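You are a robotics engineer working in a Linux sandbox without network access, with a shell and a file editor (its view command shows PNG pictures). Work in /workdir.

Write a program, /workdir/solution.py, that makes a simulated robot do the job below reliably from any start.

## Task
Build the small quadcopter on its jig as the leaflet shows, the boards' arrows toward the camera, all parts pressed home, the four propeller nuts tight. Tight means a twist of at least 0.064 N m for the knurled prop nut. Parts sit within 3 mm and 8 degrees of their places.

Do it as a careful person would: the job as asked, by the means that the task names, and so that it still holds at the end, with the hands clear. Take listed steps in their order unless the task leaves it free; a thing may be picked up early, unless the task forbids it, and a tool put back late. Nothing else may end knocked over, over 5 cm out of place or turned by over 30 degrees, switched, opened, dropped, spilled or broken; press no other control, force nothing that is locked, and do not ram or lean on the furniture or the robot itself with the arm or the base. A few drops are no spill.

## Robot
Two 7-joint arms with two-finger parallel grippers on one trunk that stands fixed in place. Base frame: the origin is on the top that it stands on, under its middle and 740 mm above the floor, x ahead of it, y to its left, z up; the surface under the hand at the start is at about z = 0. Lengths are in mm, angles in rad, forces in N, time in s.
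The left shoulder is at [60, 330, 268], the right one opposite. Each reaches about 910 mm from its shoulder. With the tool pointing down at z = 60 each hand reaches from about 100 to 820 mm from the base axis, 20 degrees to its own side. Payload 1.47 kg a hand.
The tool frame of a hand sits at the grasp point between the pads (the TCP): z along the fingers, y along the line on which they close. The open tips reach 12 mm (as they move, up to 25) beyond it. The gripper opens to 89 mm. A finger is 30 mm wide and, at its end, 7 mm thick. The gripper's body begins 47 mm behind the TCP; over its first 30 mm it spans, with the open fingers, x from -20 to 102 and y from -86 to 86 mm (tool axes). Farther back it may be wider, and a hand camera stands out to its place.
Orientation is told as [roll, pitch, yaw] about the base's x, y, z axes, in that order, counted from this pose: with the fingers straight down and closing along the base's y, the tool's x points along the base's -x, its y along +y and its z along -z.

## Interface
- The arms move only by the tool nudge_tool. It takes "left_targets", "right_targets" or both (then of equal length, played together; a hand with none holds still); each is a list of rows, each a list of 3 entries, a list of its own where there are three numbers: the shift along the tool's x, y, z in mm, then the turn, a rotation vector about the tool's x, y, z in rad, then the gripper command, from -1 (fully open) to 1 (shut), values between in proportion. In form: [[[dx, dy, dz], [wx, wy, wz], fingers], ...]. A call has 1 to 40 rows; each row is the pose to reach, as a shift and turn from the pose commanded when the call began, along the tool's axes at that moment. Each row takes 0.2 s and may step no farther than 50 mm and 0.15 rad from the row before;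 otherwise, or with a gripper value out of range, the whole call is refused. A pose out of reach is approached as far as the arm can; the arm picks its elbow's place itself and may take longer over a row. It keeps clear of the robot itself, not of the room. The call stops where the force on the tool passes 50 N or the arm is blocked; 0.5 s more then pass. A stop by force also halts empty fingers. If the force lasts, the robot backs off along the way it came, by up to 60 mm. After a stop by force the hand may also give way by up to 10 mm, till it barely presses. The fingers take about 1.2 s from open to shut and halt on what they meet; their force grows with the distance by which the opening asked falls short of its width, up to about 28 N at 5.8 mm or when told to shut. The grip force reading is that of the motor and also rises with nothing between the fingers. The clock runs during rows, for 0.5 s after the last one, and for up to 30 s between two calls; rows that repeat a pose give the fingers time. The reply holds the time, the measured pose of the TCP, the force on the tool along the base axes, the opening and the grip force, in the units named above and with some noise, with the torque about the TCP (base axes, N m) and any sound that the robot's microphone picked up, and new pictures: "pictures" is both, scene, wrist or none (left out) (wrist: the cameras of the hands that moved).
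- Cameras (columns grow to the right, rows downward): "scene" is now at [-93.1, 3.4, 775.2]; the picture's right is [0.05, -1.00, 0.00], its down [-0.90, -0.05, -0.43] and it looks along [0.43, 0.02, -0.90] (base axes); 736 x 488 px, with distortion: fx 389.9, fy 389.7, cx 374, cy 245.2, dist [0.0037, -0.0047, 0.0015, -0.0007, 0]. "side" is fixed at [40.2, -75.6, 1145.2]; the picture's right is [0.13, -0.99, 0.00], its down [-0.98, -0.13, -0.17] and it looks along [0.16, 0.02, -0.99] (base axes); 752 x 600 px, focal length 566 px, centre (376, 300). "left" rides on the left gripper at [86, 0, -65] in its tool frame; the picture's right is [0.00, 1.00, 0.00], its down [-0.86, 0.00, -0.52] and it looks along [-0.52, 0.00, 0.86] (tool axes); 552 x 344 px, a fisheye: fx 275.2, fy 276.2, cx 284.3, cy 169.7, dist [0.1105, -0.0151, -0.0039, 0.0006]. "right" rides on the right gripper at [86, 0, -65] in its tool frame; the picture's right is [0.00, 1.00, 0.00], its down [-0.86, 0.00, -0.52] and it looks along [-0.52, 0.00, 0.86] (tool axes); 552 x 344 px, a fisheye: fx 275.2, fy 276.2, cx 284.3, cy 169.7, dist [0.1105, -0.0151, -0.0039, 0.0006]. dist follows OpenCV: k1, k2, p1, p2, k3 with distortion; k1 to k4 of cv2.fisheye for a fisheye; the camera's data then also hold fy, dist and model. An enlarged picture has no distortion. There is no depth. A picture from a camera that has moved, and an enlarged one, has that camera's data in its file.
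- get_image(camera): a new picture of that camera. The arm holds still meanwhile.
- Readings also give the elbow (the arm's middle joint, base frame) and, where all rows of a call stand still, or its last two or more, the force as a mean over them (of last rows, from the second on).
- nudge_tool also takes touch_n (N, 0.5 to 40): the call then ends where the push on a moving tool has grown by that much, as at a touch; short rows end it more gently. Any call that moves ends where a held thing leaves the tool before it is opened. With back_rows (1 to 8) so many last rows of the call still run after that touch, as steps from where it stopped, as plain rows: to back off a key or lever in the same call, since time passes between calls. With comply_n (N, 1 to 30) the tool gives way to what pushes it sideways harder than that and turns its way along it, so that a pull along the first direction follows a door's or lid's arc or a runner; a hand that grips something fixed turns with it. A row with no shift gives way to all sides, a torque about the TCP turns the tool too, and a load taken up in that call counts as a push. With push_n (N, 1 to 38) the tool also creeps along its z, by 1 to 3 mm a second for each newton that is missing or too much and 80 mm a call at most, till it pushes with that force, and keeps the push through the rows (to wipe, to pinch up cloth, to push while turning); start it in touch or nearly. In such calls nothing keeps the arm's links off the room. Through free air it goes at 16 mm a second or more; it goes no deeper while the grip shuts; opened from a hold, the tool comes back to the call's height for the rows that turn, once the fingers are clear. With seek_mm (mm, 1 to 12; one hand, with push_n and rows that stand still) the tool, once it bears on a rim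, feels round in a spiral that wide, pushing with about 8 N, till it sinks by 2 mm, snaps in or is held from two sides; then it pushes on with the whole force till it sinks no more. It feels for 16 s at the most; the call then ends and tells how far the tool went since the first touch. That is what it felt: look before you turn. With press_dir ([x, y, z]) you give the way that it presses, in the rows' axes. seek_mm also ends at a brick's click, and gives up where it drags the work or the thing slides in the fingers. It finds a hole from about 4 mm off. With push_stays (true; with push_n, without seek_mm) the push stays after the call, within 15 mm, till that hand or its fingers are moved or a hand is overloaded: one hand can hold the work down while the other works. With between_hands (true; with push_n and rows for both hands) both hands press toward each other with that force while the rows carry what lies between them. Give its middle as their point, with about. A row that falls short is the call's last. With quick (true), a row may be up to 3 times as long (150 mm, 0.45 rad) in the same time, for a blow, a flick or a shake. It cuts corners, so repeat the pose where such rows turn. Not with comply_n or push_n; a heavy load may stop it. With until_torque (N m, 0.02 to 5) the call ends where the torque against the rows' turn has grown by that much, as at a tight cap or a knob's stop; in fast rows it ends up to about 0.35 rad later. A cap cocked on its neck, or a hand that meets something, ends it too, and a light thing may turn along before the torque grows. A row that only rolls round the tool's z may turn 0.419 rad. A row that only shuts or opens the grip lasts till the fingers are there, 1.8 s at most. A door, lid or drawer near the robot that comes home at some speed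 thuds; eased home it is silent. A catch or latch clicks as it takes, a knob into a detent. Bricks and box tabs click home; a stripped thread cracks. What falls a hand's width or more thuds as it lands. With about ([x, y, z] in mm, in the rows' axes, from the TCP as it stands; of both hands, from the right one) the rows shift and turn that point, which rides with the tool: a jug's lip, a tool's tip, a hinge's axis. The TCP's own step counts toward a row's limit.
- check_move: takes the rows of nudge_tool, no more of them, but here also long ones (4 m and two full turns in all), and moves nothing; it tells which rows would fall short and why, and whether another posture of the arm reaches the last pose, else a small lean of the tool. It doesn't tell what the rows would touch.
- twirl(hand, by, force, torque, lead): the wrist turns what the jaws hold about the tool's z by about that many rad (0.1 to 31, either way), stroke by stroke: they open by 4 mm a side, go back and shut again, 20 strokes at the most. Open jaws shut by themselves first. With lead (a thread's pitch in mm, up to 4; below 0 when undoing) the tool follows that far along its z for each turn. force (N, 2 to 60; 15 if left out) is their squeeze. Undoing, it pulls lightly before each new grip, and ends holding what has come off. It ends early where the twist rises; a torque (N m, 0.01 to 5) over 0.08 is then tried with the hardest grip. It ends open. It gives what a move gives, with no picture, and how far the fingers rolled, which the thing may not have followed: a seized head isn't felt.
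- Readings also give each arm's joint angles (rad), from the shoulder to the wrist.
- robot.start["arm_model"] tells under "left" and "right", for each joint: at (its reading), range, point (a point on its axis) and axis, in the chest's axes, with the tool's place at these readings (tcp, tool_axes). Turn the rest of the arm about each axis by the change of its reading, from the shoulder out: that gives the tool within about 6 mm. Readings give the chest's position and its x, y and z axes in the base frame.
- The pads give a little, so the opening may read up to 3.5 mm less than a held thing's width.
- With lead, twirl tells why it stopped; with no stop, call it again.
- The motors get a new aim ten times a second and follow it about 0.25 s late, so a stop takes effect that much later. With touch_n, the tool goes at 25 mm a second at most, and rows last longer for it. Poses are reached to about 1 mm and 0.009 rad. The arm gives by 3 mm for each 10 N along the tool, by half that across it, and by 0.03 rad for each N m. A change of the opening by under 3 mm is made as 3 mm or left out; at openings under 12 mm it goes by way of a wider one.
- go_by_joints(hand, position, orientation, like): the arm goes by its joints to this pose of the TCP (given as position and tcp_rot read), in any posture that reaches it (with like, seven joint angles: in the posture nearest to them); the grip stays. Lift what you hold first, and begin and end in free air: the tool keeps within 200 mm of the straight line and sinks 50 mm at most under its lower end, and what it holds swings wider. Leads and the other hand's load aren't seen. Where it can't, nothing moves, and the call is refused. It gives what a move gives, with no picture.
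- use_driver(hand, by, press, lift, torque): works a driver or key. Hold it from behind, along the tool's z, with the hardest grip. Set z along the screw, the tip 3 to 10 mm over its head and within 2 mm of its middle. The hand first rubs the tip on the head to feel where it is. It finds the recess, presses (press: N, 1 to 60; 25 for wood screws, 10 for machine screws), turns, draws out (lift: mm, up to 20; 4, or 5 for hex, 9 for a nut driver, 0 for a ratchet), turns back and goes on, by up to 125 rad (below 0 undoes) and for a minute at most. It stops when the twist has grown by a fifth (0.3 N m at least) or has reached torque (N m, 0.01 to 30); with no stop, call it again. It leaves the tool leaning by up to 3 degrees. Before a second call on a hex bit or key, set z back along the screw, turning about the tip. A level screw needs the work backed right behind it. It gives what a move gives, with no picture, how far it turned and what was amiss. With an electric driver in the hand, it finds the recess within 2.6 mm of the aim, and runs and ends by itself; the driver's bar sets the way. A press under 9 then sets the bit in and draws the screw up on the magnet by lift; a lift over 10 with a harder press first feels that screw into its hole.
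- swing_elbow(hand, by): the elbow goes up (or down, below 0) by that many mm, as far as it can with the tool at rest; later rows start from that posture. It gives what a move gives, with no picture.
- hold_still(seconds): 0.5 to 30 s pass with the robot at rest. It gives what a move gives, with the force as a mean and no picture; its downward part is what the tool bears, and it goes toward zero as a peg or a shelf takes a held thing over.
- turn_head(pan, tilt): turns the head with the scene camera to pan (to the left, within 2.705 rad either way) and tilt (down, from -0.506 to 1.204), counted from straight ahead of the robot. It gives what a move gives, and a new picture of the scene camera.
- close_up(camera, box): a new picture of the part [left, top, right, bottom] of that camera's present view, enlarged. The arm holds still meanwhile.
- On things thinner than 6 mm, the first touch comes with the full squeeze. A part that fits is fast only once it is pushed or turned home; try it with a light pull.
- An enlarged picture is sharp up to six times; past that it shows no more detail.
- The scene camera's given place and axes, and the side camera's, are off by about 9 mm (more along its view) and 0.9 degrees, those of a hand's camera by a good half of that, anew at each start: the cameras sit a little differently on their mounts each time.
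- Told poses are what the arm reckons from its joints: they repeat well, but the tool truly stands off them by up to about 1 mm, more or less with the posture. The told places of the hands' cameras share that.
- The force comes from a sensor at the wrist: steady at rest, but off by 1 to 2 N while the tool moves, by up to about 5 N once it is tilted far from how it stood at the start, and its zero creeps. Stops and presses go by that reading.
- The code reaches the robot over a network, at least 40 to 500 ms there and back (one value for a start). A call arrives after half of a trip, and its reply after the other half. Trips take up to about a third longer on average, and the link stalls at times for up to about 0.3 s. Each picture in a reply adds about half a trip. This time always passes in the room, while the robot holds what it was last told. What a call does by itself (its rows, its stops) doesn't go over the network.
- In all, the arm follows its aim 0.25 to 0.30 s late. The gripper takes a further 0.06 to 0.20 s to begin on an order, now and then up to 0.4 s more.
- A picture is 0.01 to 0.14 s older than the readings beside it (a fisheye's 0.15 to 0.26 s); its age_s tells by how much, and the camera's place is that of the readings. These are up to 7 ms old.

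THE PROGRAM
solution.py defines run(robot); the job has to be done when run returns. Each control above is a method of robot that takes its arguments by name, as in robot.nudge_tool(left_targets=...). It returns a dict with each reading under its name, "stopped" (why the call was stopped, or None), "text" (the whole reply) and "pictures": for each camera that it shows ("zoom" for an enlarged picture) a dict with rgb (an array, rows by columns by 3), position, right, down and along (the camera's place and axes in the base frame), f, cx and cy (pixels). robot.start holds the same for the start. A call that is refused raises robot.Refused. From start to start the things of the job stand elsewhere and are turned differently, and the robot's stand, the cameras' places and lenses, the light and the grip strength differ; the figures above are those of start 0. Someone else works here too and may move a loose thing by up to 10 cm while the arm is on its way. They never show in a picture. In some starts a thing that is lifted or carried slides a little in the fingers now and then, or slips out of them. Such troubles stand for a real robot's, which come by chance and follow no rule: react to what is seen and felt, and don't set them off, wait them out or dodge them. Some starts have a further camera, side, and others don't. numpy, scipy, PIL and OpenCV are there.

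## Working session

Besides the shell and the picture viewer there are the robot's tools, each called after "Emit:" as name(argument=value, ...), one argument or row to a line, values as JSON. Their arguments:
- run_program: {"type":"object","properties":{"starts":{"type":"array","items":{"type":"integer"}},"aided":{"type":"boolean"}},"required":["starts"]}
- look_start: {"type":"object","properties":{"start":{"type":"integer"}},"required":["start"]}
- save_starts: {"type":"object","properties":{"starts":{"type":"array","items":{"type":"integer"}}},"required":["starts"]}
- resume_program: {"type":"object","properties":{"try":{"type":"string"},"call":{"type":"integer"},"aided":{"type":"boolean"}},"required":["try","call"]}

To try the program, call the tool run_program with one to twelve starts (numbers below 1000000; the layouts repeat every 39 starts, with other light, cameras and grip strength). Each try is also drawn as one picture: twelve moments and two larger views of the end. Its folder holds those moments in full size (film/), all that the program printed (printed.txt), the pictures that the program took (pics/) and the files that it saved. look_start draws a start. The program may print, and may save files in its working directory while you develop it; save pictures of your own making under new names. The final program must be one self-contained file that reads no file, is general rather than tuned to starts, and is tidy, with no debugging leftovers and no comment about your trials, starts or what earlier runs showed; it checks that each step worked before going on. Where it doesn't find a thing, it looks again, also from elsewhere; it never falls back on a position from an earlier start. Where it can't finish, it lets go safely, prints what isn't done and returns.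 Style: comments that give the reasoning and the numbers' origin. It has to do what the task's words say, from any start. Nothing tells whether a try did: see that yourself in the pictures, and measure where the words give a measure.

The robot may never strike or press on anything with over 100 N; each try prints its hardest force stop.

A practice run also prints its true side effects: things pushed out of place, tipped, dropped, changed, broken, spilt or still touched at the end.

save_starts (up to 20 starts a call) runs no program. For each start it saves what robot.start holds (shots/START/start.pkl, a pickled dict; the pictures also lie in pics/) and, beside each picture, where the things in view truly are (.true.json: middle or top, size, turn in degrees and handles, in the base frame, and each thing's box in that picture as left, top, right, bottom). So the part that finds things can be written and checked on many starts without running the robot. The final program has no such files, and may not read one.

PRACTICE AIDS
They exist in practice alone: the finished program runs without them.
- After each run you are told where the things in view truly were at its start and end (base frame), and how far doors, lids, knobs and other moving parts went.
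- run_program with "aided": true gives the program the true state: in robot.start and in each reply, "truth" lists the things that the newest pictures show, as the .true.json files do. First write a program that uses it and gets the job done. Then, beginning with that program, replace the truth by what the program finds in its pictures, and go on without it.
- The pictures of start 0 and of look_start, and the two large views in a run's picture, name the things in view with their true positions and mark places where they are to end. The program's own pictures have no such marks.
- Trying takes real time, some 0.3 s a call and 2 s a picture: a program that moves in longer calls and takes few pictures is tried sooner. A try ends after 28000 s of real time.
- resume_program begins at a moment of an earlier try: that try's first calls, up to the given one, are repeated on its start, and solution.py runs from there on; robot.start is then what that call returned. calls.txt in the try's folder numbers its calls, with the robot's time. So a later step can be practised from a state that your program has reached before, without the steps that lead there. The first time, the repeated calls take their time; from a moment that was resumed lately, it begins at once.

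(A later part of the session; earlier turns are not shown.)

```bash
cd /workdir && cat dev/exp3.py; ls runs; cut -c1-220 runs/010_start10/printed.txt | head -150
```

```text
RESUME=None; STEPS=range(0,6)
def insert(self, move):
    arm, seat, kind = move.arm, move.seat, move.part.kind
    self.carry_over(move, seat.entry + 12)
    target = self.align(move)
    def st(tag): log('   ', tag, 'err', arm.pose[:3,3]-target[:3,3], 'F', arm.force, 'w', arm.width, (arm.reply['stopped'] or '')[:40])
    arm.glide(shift(z=seat.entry + 2) @ target, pace=5); st('above')
    for f in (3, 8, 15, 25):
        aim = shift(z=-10) @ target
        if f > 3: aim = shift(z=arm.pose[2,3] - target[2,3] - max(10, arm.pose[2,3] - target[2,3] + 8)) @ target
        arm.glide(aim, pace=1.0, touch_n=f if f == 3 else max(2, f - arm.force[2])); st(f'touch {f}')
        arm.note(self.robot.hold_still(seconds=0.5)); st('  rest')
    arm.glide(shift(z=5) @ arm.aim, pace=1.5); st('pull 5')
    arm.glide(shift(z=-15) @ arm.aim, pace=1.0, touch_n=20); st('again')
    arm.glide(shift(z=max(0,arm.force[2])*.2) @ arm.aim, pace=1.5); st('ease')
    arm.set_opening(kind.width + 2 * RELEASE_MARGIN)
    arm.glide(shift(z=45) @ arm.aim, pace=15)
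    view = arm.view(carry(move.goal, kind.middle), max(40, kind.radius + 10))
    view.screens += placed(self.room.assembly(), arm.frame)
    fit = refine([view], kind.shape, move.goal, (1, 1, 2, .01, .01, .02))
    self.room.mounted.append(Part(kind, inverse(self.room.frame) @ move.goal))
    return True
Job.insert = insert
def run(robot):
    job, first = begin(robot, RESUME)
    for i in STEPS:
        if i >= first: checkpoint(job, i); job.mount(SEATS[i])
    checkpoint(job, i + 1)
003_start0
004_start0
005_start0
006_start0
007_start0
007_start1
007_start10
007_start11
007_start2
007_start3
007_start4
007_start5
007_start6
007_start7
007_start8
007_start9
008_start0
009_start0
010_start10
010_start4
011_start10
012_start10
[22 30s 69r] hand_eye (array([-6.47, -0.13,  8.92,  0.46, -0.1 ,  0.27]), array([394.82, 262.95,  21.41]), np.float64(167.4)) (6r)
[22 30s 69r]   fit survey 0.83 [-4.74 -1.99  4.56 -0.12  0.37 -0.76]
[22 30s 99r] take_in_scene ante[154,-76,7]59 ante[158,-110,11]47 ante[225,-152,11]44 ante[192,-108,11]41 ante[411,-246,7]41 ante[230,-186,12]40 ante[330,414,11]39 ante[642,43,7]35 ante[562,831,12]33 ante[327,387,12]31 ba
[22 30s 99r] ==== step 0 speed control board at x 0, y 0 of the frame
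[24 62s 133r] look_round left [329. 403.   5.] guar[457,452,15]86 rece[394,518,6]40 spee[329,403,5]77 ante[343,400,7]31 (4r)
[25 62s 137r]   fit measure 0.98 [ 0.08 -0.11  0.03  0.02 -0.    0.34]
[25 62s 137r] arrow_turn 0.55 (0r)
[25 62s 137r] next_move left spee[329,403,5]77 cost 11.5 margin 5.0 lean 0.00->0.00 goal [394.82 262.95  23.81] seat (0r)
[29 70s 147r]   fit pick 0.94 [ 0.13  0.1  -0.   -0.03  0.    0.01]
[33 77s 159r] pick width 38.0 force 27.3 (22r)
[37 82s 173r]   fit measure_grip 0.88 [-0.62 -0.45  0.5  -0.06 -0.37 -0.11]
[37 82s 174r]   fit align 0.96 [ 0.04  0.14 -0.09 -0.   -0.    0.04]
[38 84s 176r]     above err [ 0.35  0.23 32.  ] F [0.2 0.3 0. ] w 38.0 
[39 86s 180r]     touch 3 err [ 0.35  0.03 28.1 ] F [-0.1  0.4  0.1] w 38.0 stopped in row 6 (left hand): the force 
[40 87s 182r]       rest err [ 0.45  0.03 28.2 ] F [0.1 0.  0.1] w 38.0 
[41 95s 197r]     touch 8 err [0.35 0.23 0.1 ] F [0.4 0.4 0.9] w 38.0 stopped in row 35 (left hand): the force
[42 96s 201r]       rest err [0.35 0.23 0.1 ] F [0.6 0.3 0.7] w 38.0 
[43 98s 207r]     touch 15 err [ 0.35  0.23 -0.1 ] F [0.5 0.3 0.5] w 38.0 stopped in row 8 (left hand): the force 
[44 100s 210r]       rest err [ 0.25  0.23 -0.1 ] F [0.4 0.4 0.2] w 38.0 
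[45 103s 216r]     touch 25 err [-0.05  0.13 -0.  ] F [-0.1  0.6  1.4] w 38.0 stopped in row 11 (left hand): the force
[46 104s 220r]       rest err [-0.45  0.63 -0.3 ] F [ 0.6 -0.8  0.3] w 38.0 
[47 105s 224r]     pull 5 err [-0.75  0.73  4.9 ] F [ 0.2  0.1 -0.3] w 38.0 
[48 109s 232r]     again err [-0.05  0.73 -0.3 ] F [-0.3  0.6  1. ] w 38.0 stopped in row 13 (left hand): the force
[49 110s 235r]     ease err [-0.05  0.73 -0.3 ] F [0.2 0.5 0.3] w 38.0 
[52 112s 240r]   fit insert 0.92 [-0.27  0.17 -0.07  0.13  0.16  0.23]
[52 112s 240r] ==== step 1 flight control board at x 0, y 0 of the frame
[55 116s 248r] look_round left [287. -34.   4.] ante[154,-76,7]59 rece[172,35,6]58 ante[225,-152,11]44 ante[192,-108,11]41 flig[286,-33,4]79 nut[313,70,7]72 (3r)
[56 116s 251r]   fit measure 0.96 [ 0.02  0.04  0.1  -0.    0.04  0.02]
[56 116s 251r] arrow_turn 0.39 (0r)
[56 116s 251r] next_move left flig[287,-33,5]79 cost 7.2 margin 5.0 lean 0.00->0.00 goal [394.82 262.95  32.81] seat (0r)
[60 123s 262r]   fit pick 0.20 [ 0.02 -0.06 -0.05 -0.    0.01  0.21]
flight control board at x 0, y 0 of the frame: the flight control board has moved
[63 126s 268r] look_round left [287. -33.   5.] ante[154,-76,7]59 rece[172,35,6]58 ante[225,-152,11]44 ante[192,-108,11]41 nut[313,70,7]72 flig[262,19,5]66 (2r)
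flight control board at x 0, y 0 of the frame: the flight control board is not where it was
[65 127s 272r] look_round left [262.  19.   5.] nut[125,-2,7]86 came[166,93,10]68 vide[250,121,4]66 rece[172,35,6]58 nut[310,127,7]74 flig[261,19,5]81 nut[313,71,7]76 (2r)
[66 127s 274r]   fit measure 0.97 [-0.18 -0.14  0.17  0.05 -0.01 -0.1 ]
[66 127s 274r] arrow_turn 0.62 (0r)
[66 127s 274r] next_move left flig[261,18,5]81 cost 7.2 margin 5.0 lean 0.00->0.00 goal [394.82 262.95  32.81] seat (0r)
[70 131s 281r]   fit pick 0.99 [-0.18 -0.05  0.13 -0.05 -0.04  0.01]
[74 138s 290r] pick width 38.0 force 27.3 (16r)
[78 144s 305r]   fit measure_grip 0.85 [-0.    0.19  0.79 -0.08 -0.18  0.04]
[78 144s 306r]   fit align 0.83 [-0.08  0.1   0.16  0.01 -0.    0.1 ]
[79 146s 308r]     above err [-0.48 -0.25 23.23] F [ 0.5 -0.2  0.4] w 38.0 
[80 148s 311r]     touch 3 err [-0.28  0.45 19.53] F [0.  0.1 0.1] w 38.0 stopped in row 7 (left hand): the force 
[81 149s 313r]       rest err [-0.28  0.45 19.53] F [-0.2  0.3  0.1] w 38.0 
[82 155s 324r]     touch 8 err [-0.08 -0.15 -0.27] F [0.5 0.2 0.6] w 38.0 stopped in row 25 (left hand): the force
[83 156s 328r]       rest err [-0.28 -0.15 -0.27] F [0.4 0.3 0.3] w 38.0 
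[84 158s 334r]     touch 15 err [ 0.02 -0.15 -0.27] F [-0.1  0.3  0.9] w 38.0 stopped in row 7 (left hand): the force 
[85 159s 336r]       rest err [ 0.02 -0.15 -0.27] F [-0.1  0.3  0.5] w 38.0 
[86 162s 343r]     touch 25 err [ 0.12 -0.25 -0.27] F [-0.1  0.2  1.3] w 38.0 stopped in row 11 (left hand): the force
[87 164s 345r]       rest err [ 0.12 -0.25 -0.27] F [0.2 0.2 0.6] w 38.0 
[88 165s 349r]     pull 5 err [ 0.12 -0.15  4.43] F [ 0.3  0.  -0.2] w 38.0 
[89 169s 357r]     again err [ 0.02 -0.35 -0.47] F [0.4 0.3 0.9] w 38.0 stopped in row 14 (left hand): the force
[90 170s 359r]     ease err [-0.28 -0.35 -0.47] F [0.3 0.1 0.5] w 38.0 
[93 172s 364r]   fit insert 0.89 [ 0.48 -0.23  0.06 -0.03  0.24  0.19]
[93 172s 364r] ==== step 2 video board at x 0, y 0 of the frame
[96 175s 370r] look_round left [250. 121.   4.] guar[199,226,15]80 came[166,93,10]68 nut[313,70,7]79 vide[250,121,4]79 nut[310,127,7]75 rece[172,35,6]66 (2r)
[97 175s 372r]   fit measure 0.97 [ 0.16 -0.08 -0.05 -0.02 -0.02 -0.04]
[97 175s 372r] arrow_turn 0.7 (0r)
[97 175s 373r] next_move left vide[250,121,4]79 cost 6.3 margin 5.0 lean 0.00->0.00 goal [394.82 262.95  41.81] seat (0r)
[101 179s 378r]   fit pick 0.92 [-0.01 -0.07  0.03 -0.   -0.01 -0.  ]
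[105 186s 388r] pick width 38.0 force 28.0 (16r)
[109 190s 399r]   fit measure_grip 0.65 [-1.7   0.04 -0.33  0.07  1.06  0.11]
[109 190s 399r]   fit align 0.85 [ 0.27 -0.15  0.19 -0.01 -0.01  0.03]
[110 192s 402r]     above err [ 0.08  0.   14.34] F [0.2 0.4 0.1] w 38.0 
[111 194s 406r]     touch 3 err [-0.52  0.1  12.04] F [0.1 0.3 0.5] w 38.0 stopped in row 5 (left hand): the force 
[112 195s 410r]       rest err [-0.52  0.1  11.94] F [0.2 0.4 0.4] w 38.0 
[113 199s 419r]     touch 8 err [-0.82  0.3   0.64] F [-0.8  0.4  0.4] w 38.0 stopped in row 15 (left hand): the force
[114 200s 422r]       rest err [-0.62  0.3   0.54] F [-2.9  1.8  1.3] w 38.0 
[115 202s 429r]     touch 15 err [-0.82  0.5   0.24] F [-0.8  0.5  0.9] w 38.0 stopped in row 7 (left hand): the force 
[116 203s 432r]       rest err [-0.72  0.4   0.14] F [-2.6  1.5  1.8] w 38.0 
[117 206s 443r]     touch 25 err [-0.72  0.3  -0.66] F [-0.7  0.5  1.2] w 38.0 stopped in row 11 (left hand): the force
[118 207s 448r]       rest err [-0.82  0.4  -0.56] F [-2.9  1.8  2.1] w 38.0 
[119 209s 452r]     pull 5 err [-0.72  0.5   3.64] F [-2.5  1.8 -1.2] w 38.0 
[120 212s 463r]     again err [-0.52  0.2  -0.76] F [-0.6  0.8  0.7] w 38.0 stopped in row 12 (left hand): the force
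[121 213s 466r]     ease err [-0.52  0.2  -0.76] F [-2.9  1.7  2.2] w 38.0 
[124 217s 475r]   fit insert 0.91 [ 0.66 -0.3   0.3  -0.01  0.2   0.03]
[124 217s 475r] ==== step 3 receiver at x -60, y 0 of the frame
[127 220s 482r] look_round left [172.  35.   6.] nut[71,98,7]84 came[166,93,10]68 ante[154,-76,7]59 rece[172,35,6]70 nut[125,-2,7]69 (2r)
[128 220s 484r]   fit measure 0.91 [-0.04  0.19  0.1  -0.09  0.06 -0.68]
[128 220s 484r] led_turn 0.03 (0r)
[130 225s 490r]   fit measure 0.93 [ 0.01  0.13 -0.06 -0.01  0.    1.02]
[130 225s 490r] led_turn 0.57 (0r)
[130 225s 491r] next_move left rece[172,35,6]70 cost 2.2 margin 5.0 lean 0.74->0.62 goal [246.75 -31.92   1.25] table (0r)
[134 229s 498r]   fit pick 1.00 [ 0.52  1.07 -0.25 -0.03  0.02  0.05]
[138 236s 506r] pick width 18.0 force 27.3 (15r)
[143 244s 519r]   fit measure_grip 0.95 [-0.66 -0.49 -0.25 -0.    0.18 -0.02]
[151 254s 536r] look_round left [247. -32.   9.] ante[154,-76,7]59 ante[158,-110,11]47 ante[225,-152,11]44 ante[192,-108,11]41 nut[313,70,7]79 nut[125,-2,7]69 rece[248,-31,9]64 (2r)
[152 254s 538r]   fit measure 0.97 [-0.05 -0.05  0.15  0.05 -0.13 -0.33]
[152 254s 538r] led_turn 0.69 (0r)
[152 254s 538r] next_move left rece[248,-31,9]64 cost 6.3 margin 5.0 lean 0.00->0.00 goal [453.37 249.84  21.41] seat (0r)
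[156 258s 545r]   fit pick 1.00 [ 0.01 -0.15  0.09  0.01 -0.03  0.12]
[160 264s 553r] pick width 18.0 force 27.7 (15r)
[164 269s 564r]   fit measure_grip 0.67 [ 1.87 -0.47  1.15 -0.03  0.18  0.  ]
[164 269s 565r]   fit align 0.93 [ 0.34 -0.08 -0.07 -0.01  0.02  0.04]
[165 271s 567r]     above err [-0.53  0.45  8.64] F [0.1 0.2 0.1] w 18.0 
[166 273s 573r]     touch 3 err [0.67 0.15 5.94] F [0.4 0.5 0.5] w 18.0 stopped in row 6 (left hand): the force 
[167 274s 577r]       rest err [ 0.27 -0.05  6.24] F [2.  0.7 0.7] w 18.0 
[168 276s 584r]     touch 8 err [0.07 0.15 2.54] F [1.1 1.  1.1] w 18.0 stopped in row 8 (left hand): the force 
[169 278s 588r]       rest err [0.07 0.15 2.54] F [0.5 0.6 0.7] w 18.0 
[170 280s 594r]     touch 15 err [ 0.47 -0.05  2.54] F [0.6 0.4 0.7] w 18.0 stopped in row 8 (left hand): the force 
[171 281s 596r]       rest err [0.27 0.05 2.54] F [0.3 0.4 0.4] w 18.0 
[172 284s 606r] nudge_tool ['heard: snap']
[172 284s 606r]     touch 25 err [0.67 0.15 1.34] F [-6.   2.  22.1] w 18.0 
[173 285s 610r]       rest err [0.77 0.15 1.34] F [-5.6  2.1 22. ] w 18.0 
[174 287s 614r]     pull 5 err [0.77 0.15 1.34] F [ 0.2  0.8 10.3] w 18.0 
[175 290s 623r]     again err [ 0.87  0.25 -0.86] F [ 2.4  1.5 -0.8] w 18.0 stopped in row 12 (left hand): the force
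[176 291s 627r]     ease err [ 0.87  0.15 -0.86] F [ 5.2  0.4 -2.1] w 18.0 
[179 294s 634r]   fit insert 0.98 [-0.06  0.02  0.96  0.07  0.15  0.  ]
[179 294s 634r] ==== step 4 camera at x 66, y 0 of the frame
[182 298s 641r] look_round left [166.  93.  10.] nut[71,98,7]84 guar[199,226,15]80 came[165,94,10]77 nut[125,-2,7]75 (2r)
[183 298s 643r]   fit measure 0.98 [ 0.31 -0.14  0.64  0.    0.08  0.7 ]
[183 298s 643r] next_move left came[165,94,11]77 cost 4.9 margin 5.0 lean 0.00->0.00 goal [330.41 277.36  21.41] seat (0r)
[187 302s 651r]   fit pick 0.98 [ 0.06  0.09  0.11  0.07  0.   -0.08]
[191 309s 660r] pick width 18.8 force 27.6 (17r)
[195 313s 671r]   fit measure_grip 0.89 [-0.53  0.5   0.13  0.17 -0.2   0.23]
[195 313s 672r]   fit align 0.99 [-0.52 -0.01  0.29 -0.01  0.01  0.03]
[196 315s 674r]     above err [-0.07  0.    9.01] F [ 0.   0.  -0.2] w 18.8 
[197 317s 679r]     touch 3 err [-0.47 -0.2   4.31] F [ 0.1  0.5 -0.6] w 18.8 stopped in row 7 (left hand): the force 
[198 318s 682r]       rest err [-0.47 -0.1   4.31] F [ 0.4  0.6 -0.5] w 18.8 
[199 321s 689r]     touch 8 err [0.13 0.2  1.21] F [0.3 0.  0.6] w 18.8 stopped in row 8 (left hand): the force 
[200 322s 691r]       rest err [0.13 0.2  1.21] F [0.2 0.2 0.9] w 18.8 
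[201 324s 697r]     touch 15 err [0.23 0.3  1.21] F [-0.3  0.1  1.7] w 18.8 stopped in row 7 (left hand): the force 
[202 325s 700r]       rest err [0.23 0.4  1.21] F [0.3 0.1 1.2] w 18.8 
[203 328s 708r] nudge_tool ['heard: snap']
[203 328s 708r]     touch 25 err [-0.17  0.1  -0.19] F [-0.9  0.2  1.7] w 18.8 stopped in row 11 (left hand): the force
[204 329s 711r]       rest err [-0.07  0.   -0.19] F [-0.2  0.2  0.2] w 18.8 
[205 331s 715r]     pull 5 err [-0.47  0.2   4.21] F [ 0.1  0.3 -1.8] w 18.8 
[206 334s 724r]     again err [-0.37  0.3   0.01] F [-0.6  0.5  0.8] w 18.8 stopped in row 13 (left hand): the force
[207 335s 727r]     ease err [-0.37  0.2   0.01] F [-0.3  0.5  0.4] w 18.8 
[210 338s 734r]   fit insert 0.96 [-0.57  0.16  0.87  0.11  0.22  0.45]
[210 338s 734r] ==== step 5 antenna at x -88, y 0 of the frame
[213 341s 741r] look_round left [154. -76.   7.] ante[225,-152,11]44 ante[230,-186,12]40 ante[153,-75,7]74 nut[124,-1,7]73 (3r)
[214 341s 745r]   fit measure 0.87 [-2.13  0.21  1.17 -0.62 -0.85 -0.  ]
[214 341s 745r]   fit measure 0.57 [ 2.04 -0.28 -2.03  0.48  5.26 -0.  ]
[214 341s 745r]   fit measure 0.62 [ 1.44 -0.1  -0.65 -0.04  0.99  0.  ]
[214 341s 745r]   fit measure 0.79 [ 3.38 -0.53 -2.24  0.08 -2.26  0.  ]
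[216 348s 753r]   fit measure 0.87 [-0.57  0.16 -0.27  0.15  0.06 -0.  ]
[216 348s 753r]   fit measure 0.42 [ 0.53 -0.04 -0.05 -0.15  0.19 -0.  ]
[216 348s 753r]   fit measure 0.64 [ 1.98  0.4   0.65  0.59 -5.1   0.  ]
[216 348s 753r]   fit measure 0.51 [-0.09  0.14  0.06 -0.02  2.71  0.  ]
[216 348s 753r] next_move left ante[153,-74,7]74 cost 2.8 margin 5.0 lean 0.82->0.68 goal [480.7  243.73  21.41] seat (0r)
[220 353s 760r]   fit pick 0.89 [-0.04  0.21  0.04  0.    0.    0.05]
[224 360s 770r] pick width 16.4 force 27.8 (17r)
[228 369s 791r]   fit measure_grip 0.88 [ 0.08 -0.02 -0.19 -0.01  0.15  0.02]
[228 369s 791r]   fit align 0.97 [-0.74  0.56 -0.04  0.   -0.01  0.05]
[229 371s 793r]     above err [-0.32  0.18 15.28] F [2.2 0.2 0. ] w 16.4 
[230 375s 800r]     touch 3 err [-0.02  0.08  1.58] F [ 1.3  0.2 -0.3] w 16.4 stopped in row 16 (left hand): the force
[231 376s 805r]       rest err [-0.02  0.08  1.58] F [ 1.5  0.1 -0.4] w 16.4 
[232 378s 811r]     touch 8 err [0.38 0.18 1.28] F [0.2 0.8 2.8] w 16.4 stopped in row 8 (left hand): the force 
```

```bash
cd /workdir && cut -c1-260 runs/012_start10/printed.txt | grep -v 'fit ' | head -120; ls start0/pics
```

```text
[246 403s 7r] look_round left [577. 470.   7.] guar[457,452,15]86 guar[542,600,15]100 deck[576,470,7]86 rece[639,387,6]44 (3r)
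[247 403s 10r] next_move left deck[576,470,7]86 cost 4.3 margin 5.0 lean 0.00->0.00 goal [394.82 262.95  57.61] seat (0r)
[255 415s 27r] pick width 36.0 force 28.2 (17r)
[260 422s 42r]     above err [0.04 0.04 9.44] F [0.2 0.2 0. ] T [-0.04, 0.02, -0.01] w 36.0 
[261 424s 45r]     touch 6 err [-0.06  0.24  5.24] F [-0.2  0.6  0.1] T [-0.07, -0.01, 0.0] w 36.0 stopped in row 6 (left hand): the force 
[262 429s 56r] nudge_tool ['heard: snap']
[262 429s 56r]     touch 34 err [-1.16  0.04 -0.06] F [-1.3  0.4  1.3] T [-0.06, 0.06, -0.06] w 36.0 stopped in row 20 (left hand): the force
[263 431s 60r]     pull err [-0.36 -0.26  1.64] F [-0.5  1.2 -3.2] T [0.04, 0.07, -0.1] w 36.0 
[264 434s 69r]     touch 30 err [-0.36 -0.16  0.04] F [-1.4  0.9  0.8] T [-0.05, 0.07, -0.05] w 36.0 stopped in row 15 (left hand): the force
[269 440s 79r] look_round left [417. 129.  12.] nut[310,127,7]72 batt[414,129,12]81 oran[429,34,20]80 nut[313,70,7]68 (2r)
[270 440s 82r] next_move left batt[415,130,11]81 cost 6.0 margin 5.0 lean 0.01->0.00 goal [394.82 262.95  61.11] seat (0r)
[278 452s 98r] pick width 30.0 force 0.0 (16r)
battery at x 0, y 0 of the frame: the left arm finds no way
[282 457s 108r] look_round left [216. 786.  11.] batt[244,794,11]32 (2r)
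battery at x 0, y 0 of the frame: the battery is not where it was
[284 460s 113r] look_round left [414. 564.  11.] guar[457,452,15]86 guar[542,600,15]100 (2r)
battery at x 0, y 0 of the frame: the battery is not where it was
battery at x 0, y 0 of the frame: no hand camera gets there
battery at x 0, y 0 of the frame: no hand camera gets there
battery at x 0, y 0 of the frame: no hand camera gets there
battery at x 0, y 0 of the frame: no hand camera gets there
battery at x 0, y 0 of the frame: no hand camera gets there
battery at x 0, y 0 of the frame: no hand camera gets there
battery at x 0, y 0 of the frame: no hand camera gets there
[284 460s 115r] ==== step 6 guard at x 60, y 66 of the frame
[286 465s 122r] look_round left [457. 452.  15.] ante[343,400,7]31 guar[457,451,15]67 (2r)
[287 465s 125r] next_move left guar[457,452,16]67 cost 3.6 margin 5.0 lean 0.00->0.00 goal [321.85 211.64  21.41] seat (0r)
[295 477s 143r] pick width 28.0 force 27.5 (19r)
[300 483s 156r]     above err [ 0.43  0.51 17.94] F [ 0.   0.2 -0.3] T [-0.05, 0.0, 0.0] w 28.0 
[301 486s 159r]     touch 4 err [ 0.13  0.71 12.14] F [-0.3  0.4  0.7] T [0.0, 0.02, 0.0] w 28.0 stopped in row 9 (left hand): the force 
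[304 490s 164r]     down err [-0.27 -0.09  1.94] F [0.  0.4 0.1] T [-0.06, 0.01, -0.01] w 33.2 
[306 493s 172r]     touch 15 err [ 0.23 -0.29  2.04] F [-0.1  0.4  1.3] T [-0.03, 0.07, -0.01] w 28.0 stopped in row 6 (left hand): the force 
[307 496s 180r] nudge_tool ['heard: snap']
[307 496s 180r]     touch 28 err [-0.67 -0.39 -1.36] F [-0.7 -0.3 -0.1] T [0.03, 0.08, 0.0] w 28.0 stopped in row 13 (left hand): the force
[308 500s 190r]     touch 40 err [-0.47 -0.39 -1.46] F [-1.6  0.4  1.8] T [-0.02, 0.12, -0.02] w 28.0 stopped in row 15 (left hand): the force
[309 502s 195r]     pull err [-0.17  0.51 -0.66] F [-2.4 -0.9 -0.4] T [-0.16, 0.23, -0.13] w 28.0 
[310 506s 206r]     touch again err [-0.27  0.11 -1.86] F [-2.4  0.2  1.5] T [-0.11, 0.15, -0.01] w 28.0 stopped in row 16 (left hand): the force
[313 508s 213r] ==== step 7 guard at x 60, y -66 of the frame
[316 513s 220r] look_round left [542. 600.  15.] guar[542,599,15]57 (2r)
[317 513s 223r] next_move left guar[542,600,16]57 cost 4.0 margin 5.0 lean 0.00->0.00 goal [350.68 340.46  21.41] seat (0r)
[325 526s 238r] pick width 29.2 force 28.0 (15r)
[330 535s 251r]     above err [-0.23  0.34 18.72] F [-0.2  0.  -0.5] T [-0.02, -0.02, 0.0] w 29.2 
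[331 537s 254r]     touch 4 err [ 0.27  0.14 13.92] F [-0.1  0.3 -0.4] T [-0.05, -0.02, 0.0] w 29.2 stopped in row 7 (left hand): the force 
[334 541s 260r]     down err [ 0.07 -0.96  2.42] F [ 0.1  0.  -0.1] T [0.0, 0.01, 0.0] w 33.2 
[336 547s 274r] nudge_tool ['heard: snap']
[336 547s 274r]     touch 38 err [-0.83 -0.66 -1.58] F [-0.5  1.7  1.5] T [0.03, 0.12, 0.03] w 29.2 stopped in row 18 (left hand): the force
[339 549s 282r] ==== step 8 guard at x -60, y -66 of the frame
[342 552s 288r] look_round left [391. 592.  15.] guar[392,592,15]63 (2r)
[343 552s 291r] next_move left guar[392,592,16]63 cost 4.2 margin 5.0 lean 0.00->0.00 goal [467.79 314.25  21.41] seat (0r)
[351 565s 309r] pick width 28.0 force 27.8 (18r)
[356 573s 324r]     above err [ 0.33  0.83 18.12] F [0.1 0.1 0. ] T [-0.01, 0.0, 0.01] w 28.0 
[357 575s 328r]     touch 3 err [-0.07  0.03 13.82] F [ 0.4 -0.2 -0.2] T [-0.05, 0.04, 0.01] w 28.0 stopped in row 6 (left hand): the force 
[358 593s 385r] nudge_tool ['the left tool went since the first touch: [-0.6, -0.7, -0.2]']
[358 593s 385r]     seek err [-0.07 -0.67  1.22] F [1.3 2.3 6.5] T [0.02, 0.11, 0.04] w 28.0 
[364 600s 402r] look_round left [429. -66.  20.] oran[429,34,20]80 teal[428,-15,20]89 teal[428,-66,20]81 oran[429,-116,20]79 (4r)
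[365 600s 406r] next_move left teal[428,-66,20]81 cost 7.6 margin 5.0 lean 0.00->0.00 goal [321.85 211.64  37.41] seat (0r)
[373 614s 419r] pick width 13.6 force 27.8 (13r)
[378 621s 432r]     above err [-0.17  0.38 20.45] F [-0.2  0.3 -0.2] T [-0.05, -0.03, 0.0] w 13.6 
[379 623s 435r]     touch 6 err [ 0.33 -0.62 17.95] F [-0.2  0.4  0.2] T [-0.04, 0.01, 0.0] w 13.6 stopped in row 5 (left hand): the force 
[380 630s 449r]     touch 34 err [-0.27 -0.32 -1.35] F [-0.1  0.7  1.6] T [0.02, 0.0, 0.01] w 13.6 stopped in row 32 (left hand): the force
[381 632s 454r]     pull err [-0.57 -0.12  0.65] F [0.5 0.3 0.1] T [-0.05, 0.06, 0.0] w 13.6 
[382 635s 461r]     touch 30 err [ 0.13 -0.52 -1.15] F [0.4 0.1 0.6] T [-0.02, 0.03, 0.0] w 13.6 stopped in row 14 (left hand): the force
[385 638s 465r] ==== step 14 nut at x 60, y 66 of the frame
[388 640s 469r] look_round left [310. 127.   7.] nut[310,126,7]84 nut[312,69,7]68 nut[372,173,7]39 (2r)
[389 640s 472r] next_move left nut[311,127,7]84 cost 2.5 margin 5.0 lean 0.00->0.00 goal [321.85 211.64  46.41] seat (1r)
[397 652s 481r] pick width 16.8 force 27.9 (9r)
[402 658s 489r]     above err [ 0.   -0.22 11.05] F [0.  0.2 0.1] T [-0.03, 0.0, 0.0] w 16.8 
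[403 661s 491r]     touch 4 err [ 0.2  -0.42  6.85] F [-0.5  0.2  0.5] T [-0.09, 0.05, 0.0] w 16.8 stopped in row 8 (left hand): the force 
[405 662s 494r] q7 1.517 -1.0
[407 665s 497r]     back -1.14 err [0.   0.08 0.55] F [ 0.3 -0.1 -0.2] T [0.0, 0.03, 0.0] w 22.8 
[408 668s 503r]     forth 1.13 err [-0.4   0.48 -0.15] F [0.2 0.7 0. ] T [-0.08, 0.06, 0.01] w 16.4 stopped in row 9 (left hand): the torque
[410 734s 581r] twirl ['fingers rolled: 21.118', 'strokes: 7']
[410 734s 581r]     twirl err [-1.3   1.88 -3.95] F [ 0.   0.4 -0.2] T [-0.06, -0.01, 0.0] w 25.2 
[410 734s 581r] [ 0.8  -0.36 -0.43  2.89 -0.27  0.58 -2.58]
[411 800s 699r] twirl ['fingers rolled: 13.753', 'strokes: 7', 'stopped: the twist at the wrist rose to the torque asked for']
[411 800s 699r]     twirl err [-0.8   1.48 -5.15] F [-0.1  0.4 -0.5] T [-0.06, -0.02, 0.0] w 25.6 the twist at the wrist rose to the torqu
[411 800s 699r] [ 0.49 -0.32 -0.08  2.89 -0.06  0.56  0.14]
[413 804s 709r]     step err [-0.8   1.48 -5.15] F [-0.1  0.6 -0.1] T [-0.08, 0.0, 0.1] w 16.8 
[414 805s 714r]     step err [-0.8   1.58 -5.25] F [-0.2  0.9 -0.2] T [-0.11, -0.02, 0.18] w 16.8 
[415 806s 719r]     step err [-0.5   1.48 -5.25] F [ 1.1  0.  -0.1] T [-0.11, 0.01, 0.17] w 16.8 
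[416 808s 724r]     step err [-0.3   1.38 -5.25] F [ 0.9  0.2 -0.1] T [-0.12, 0.04, 0.16] w 16.8 
[417 810s 729r]     step err [-0.4   1.38 -5.05] F [ 0.6 -0.1 -0.3] T [-0.11, 0.05, 0.12] w 16.8 
[418 811s 733r]     step err [-0.4   1.38 -5.05] F [ 0.4 -2.2 -0.1] T [-0.2, -0.01, 0.1] w 16.8 
000_left.json
000_left.png
000_right.json
000_right.png
000_scene.json
000_scene.png
000_side.json
000_side.png
```

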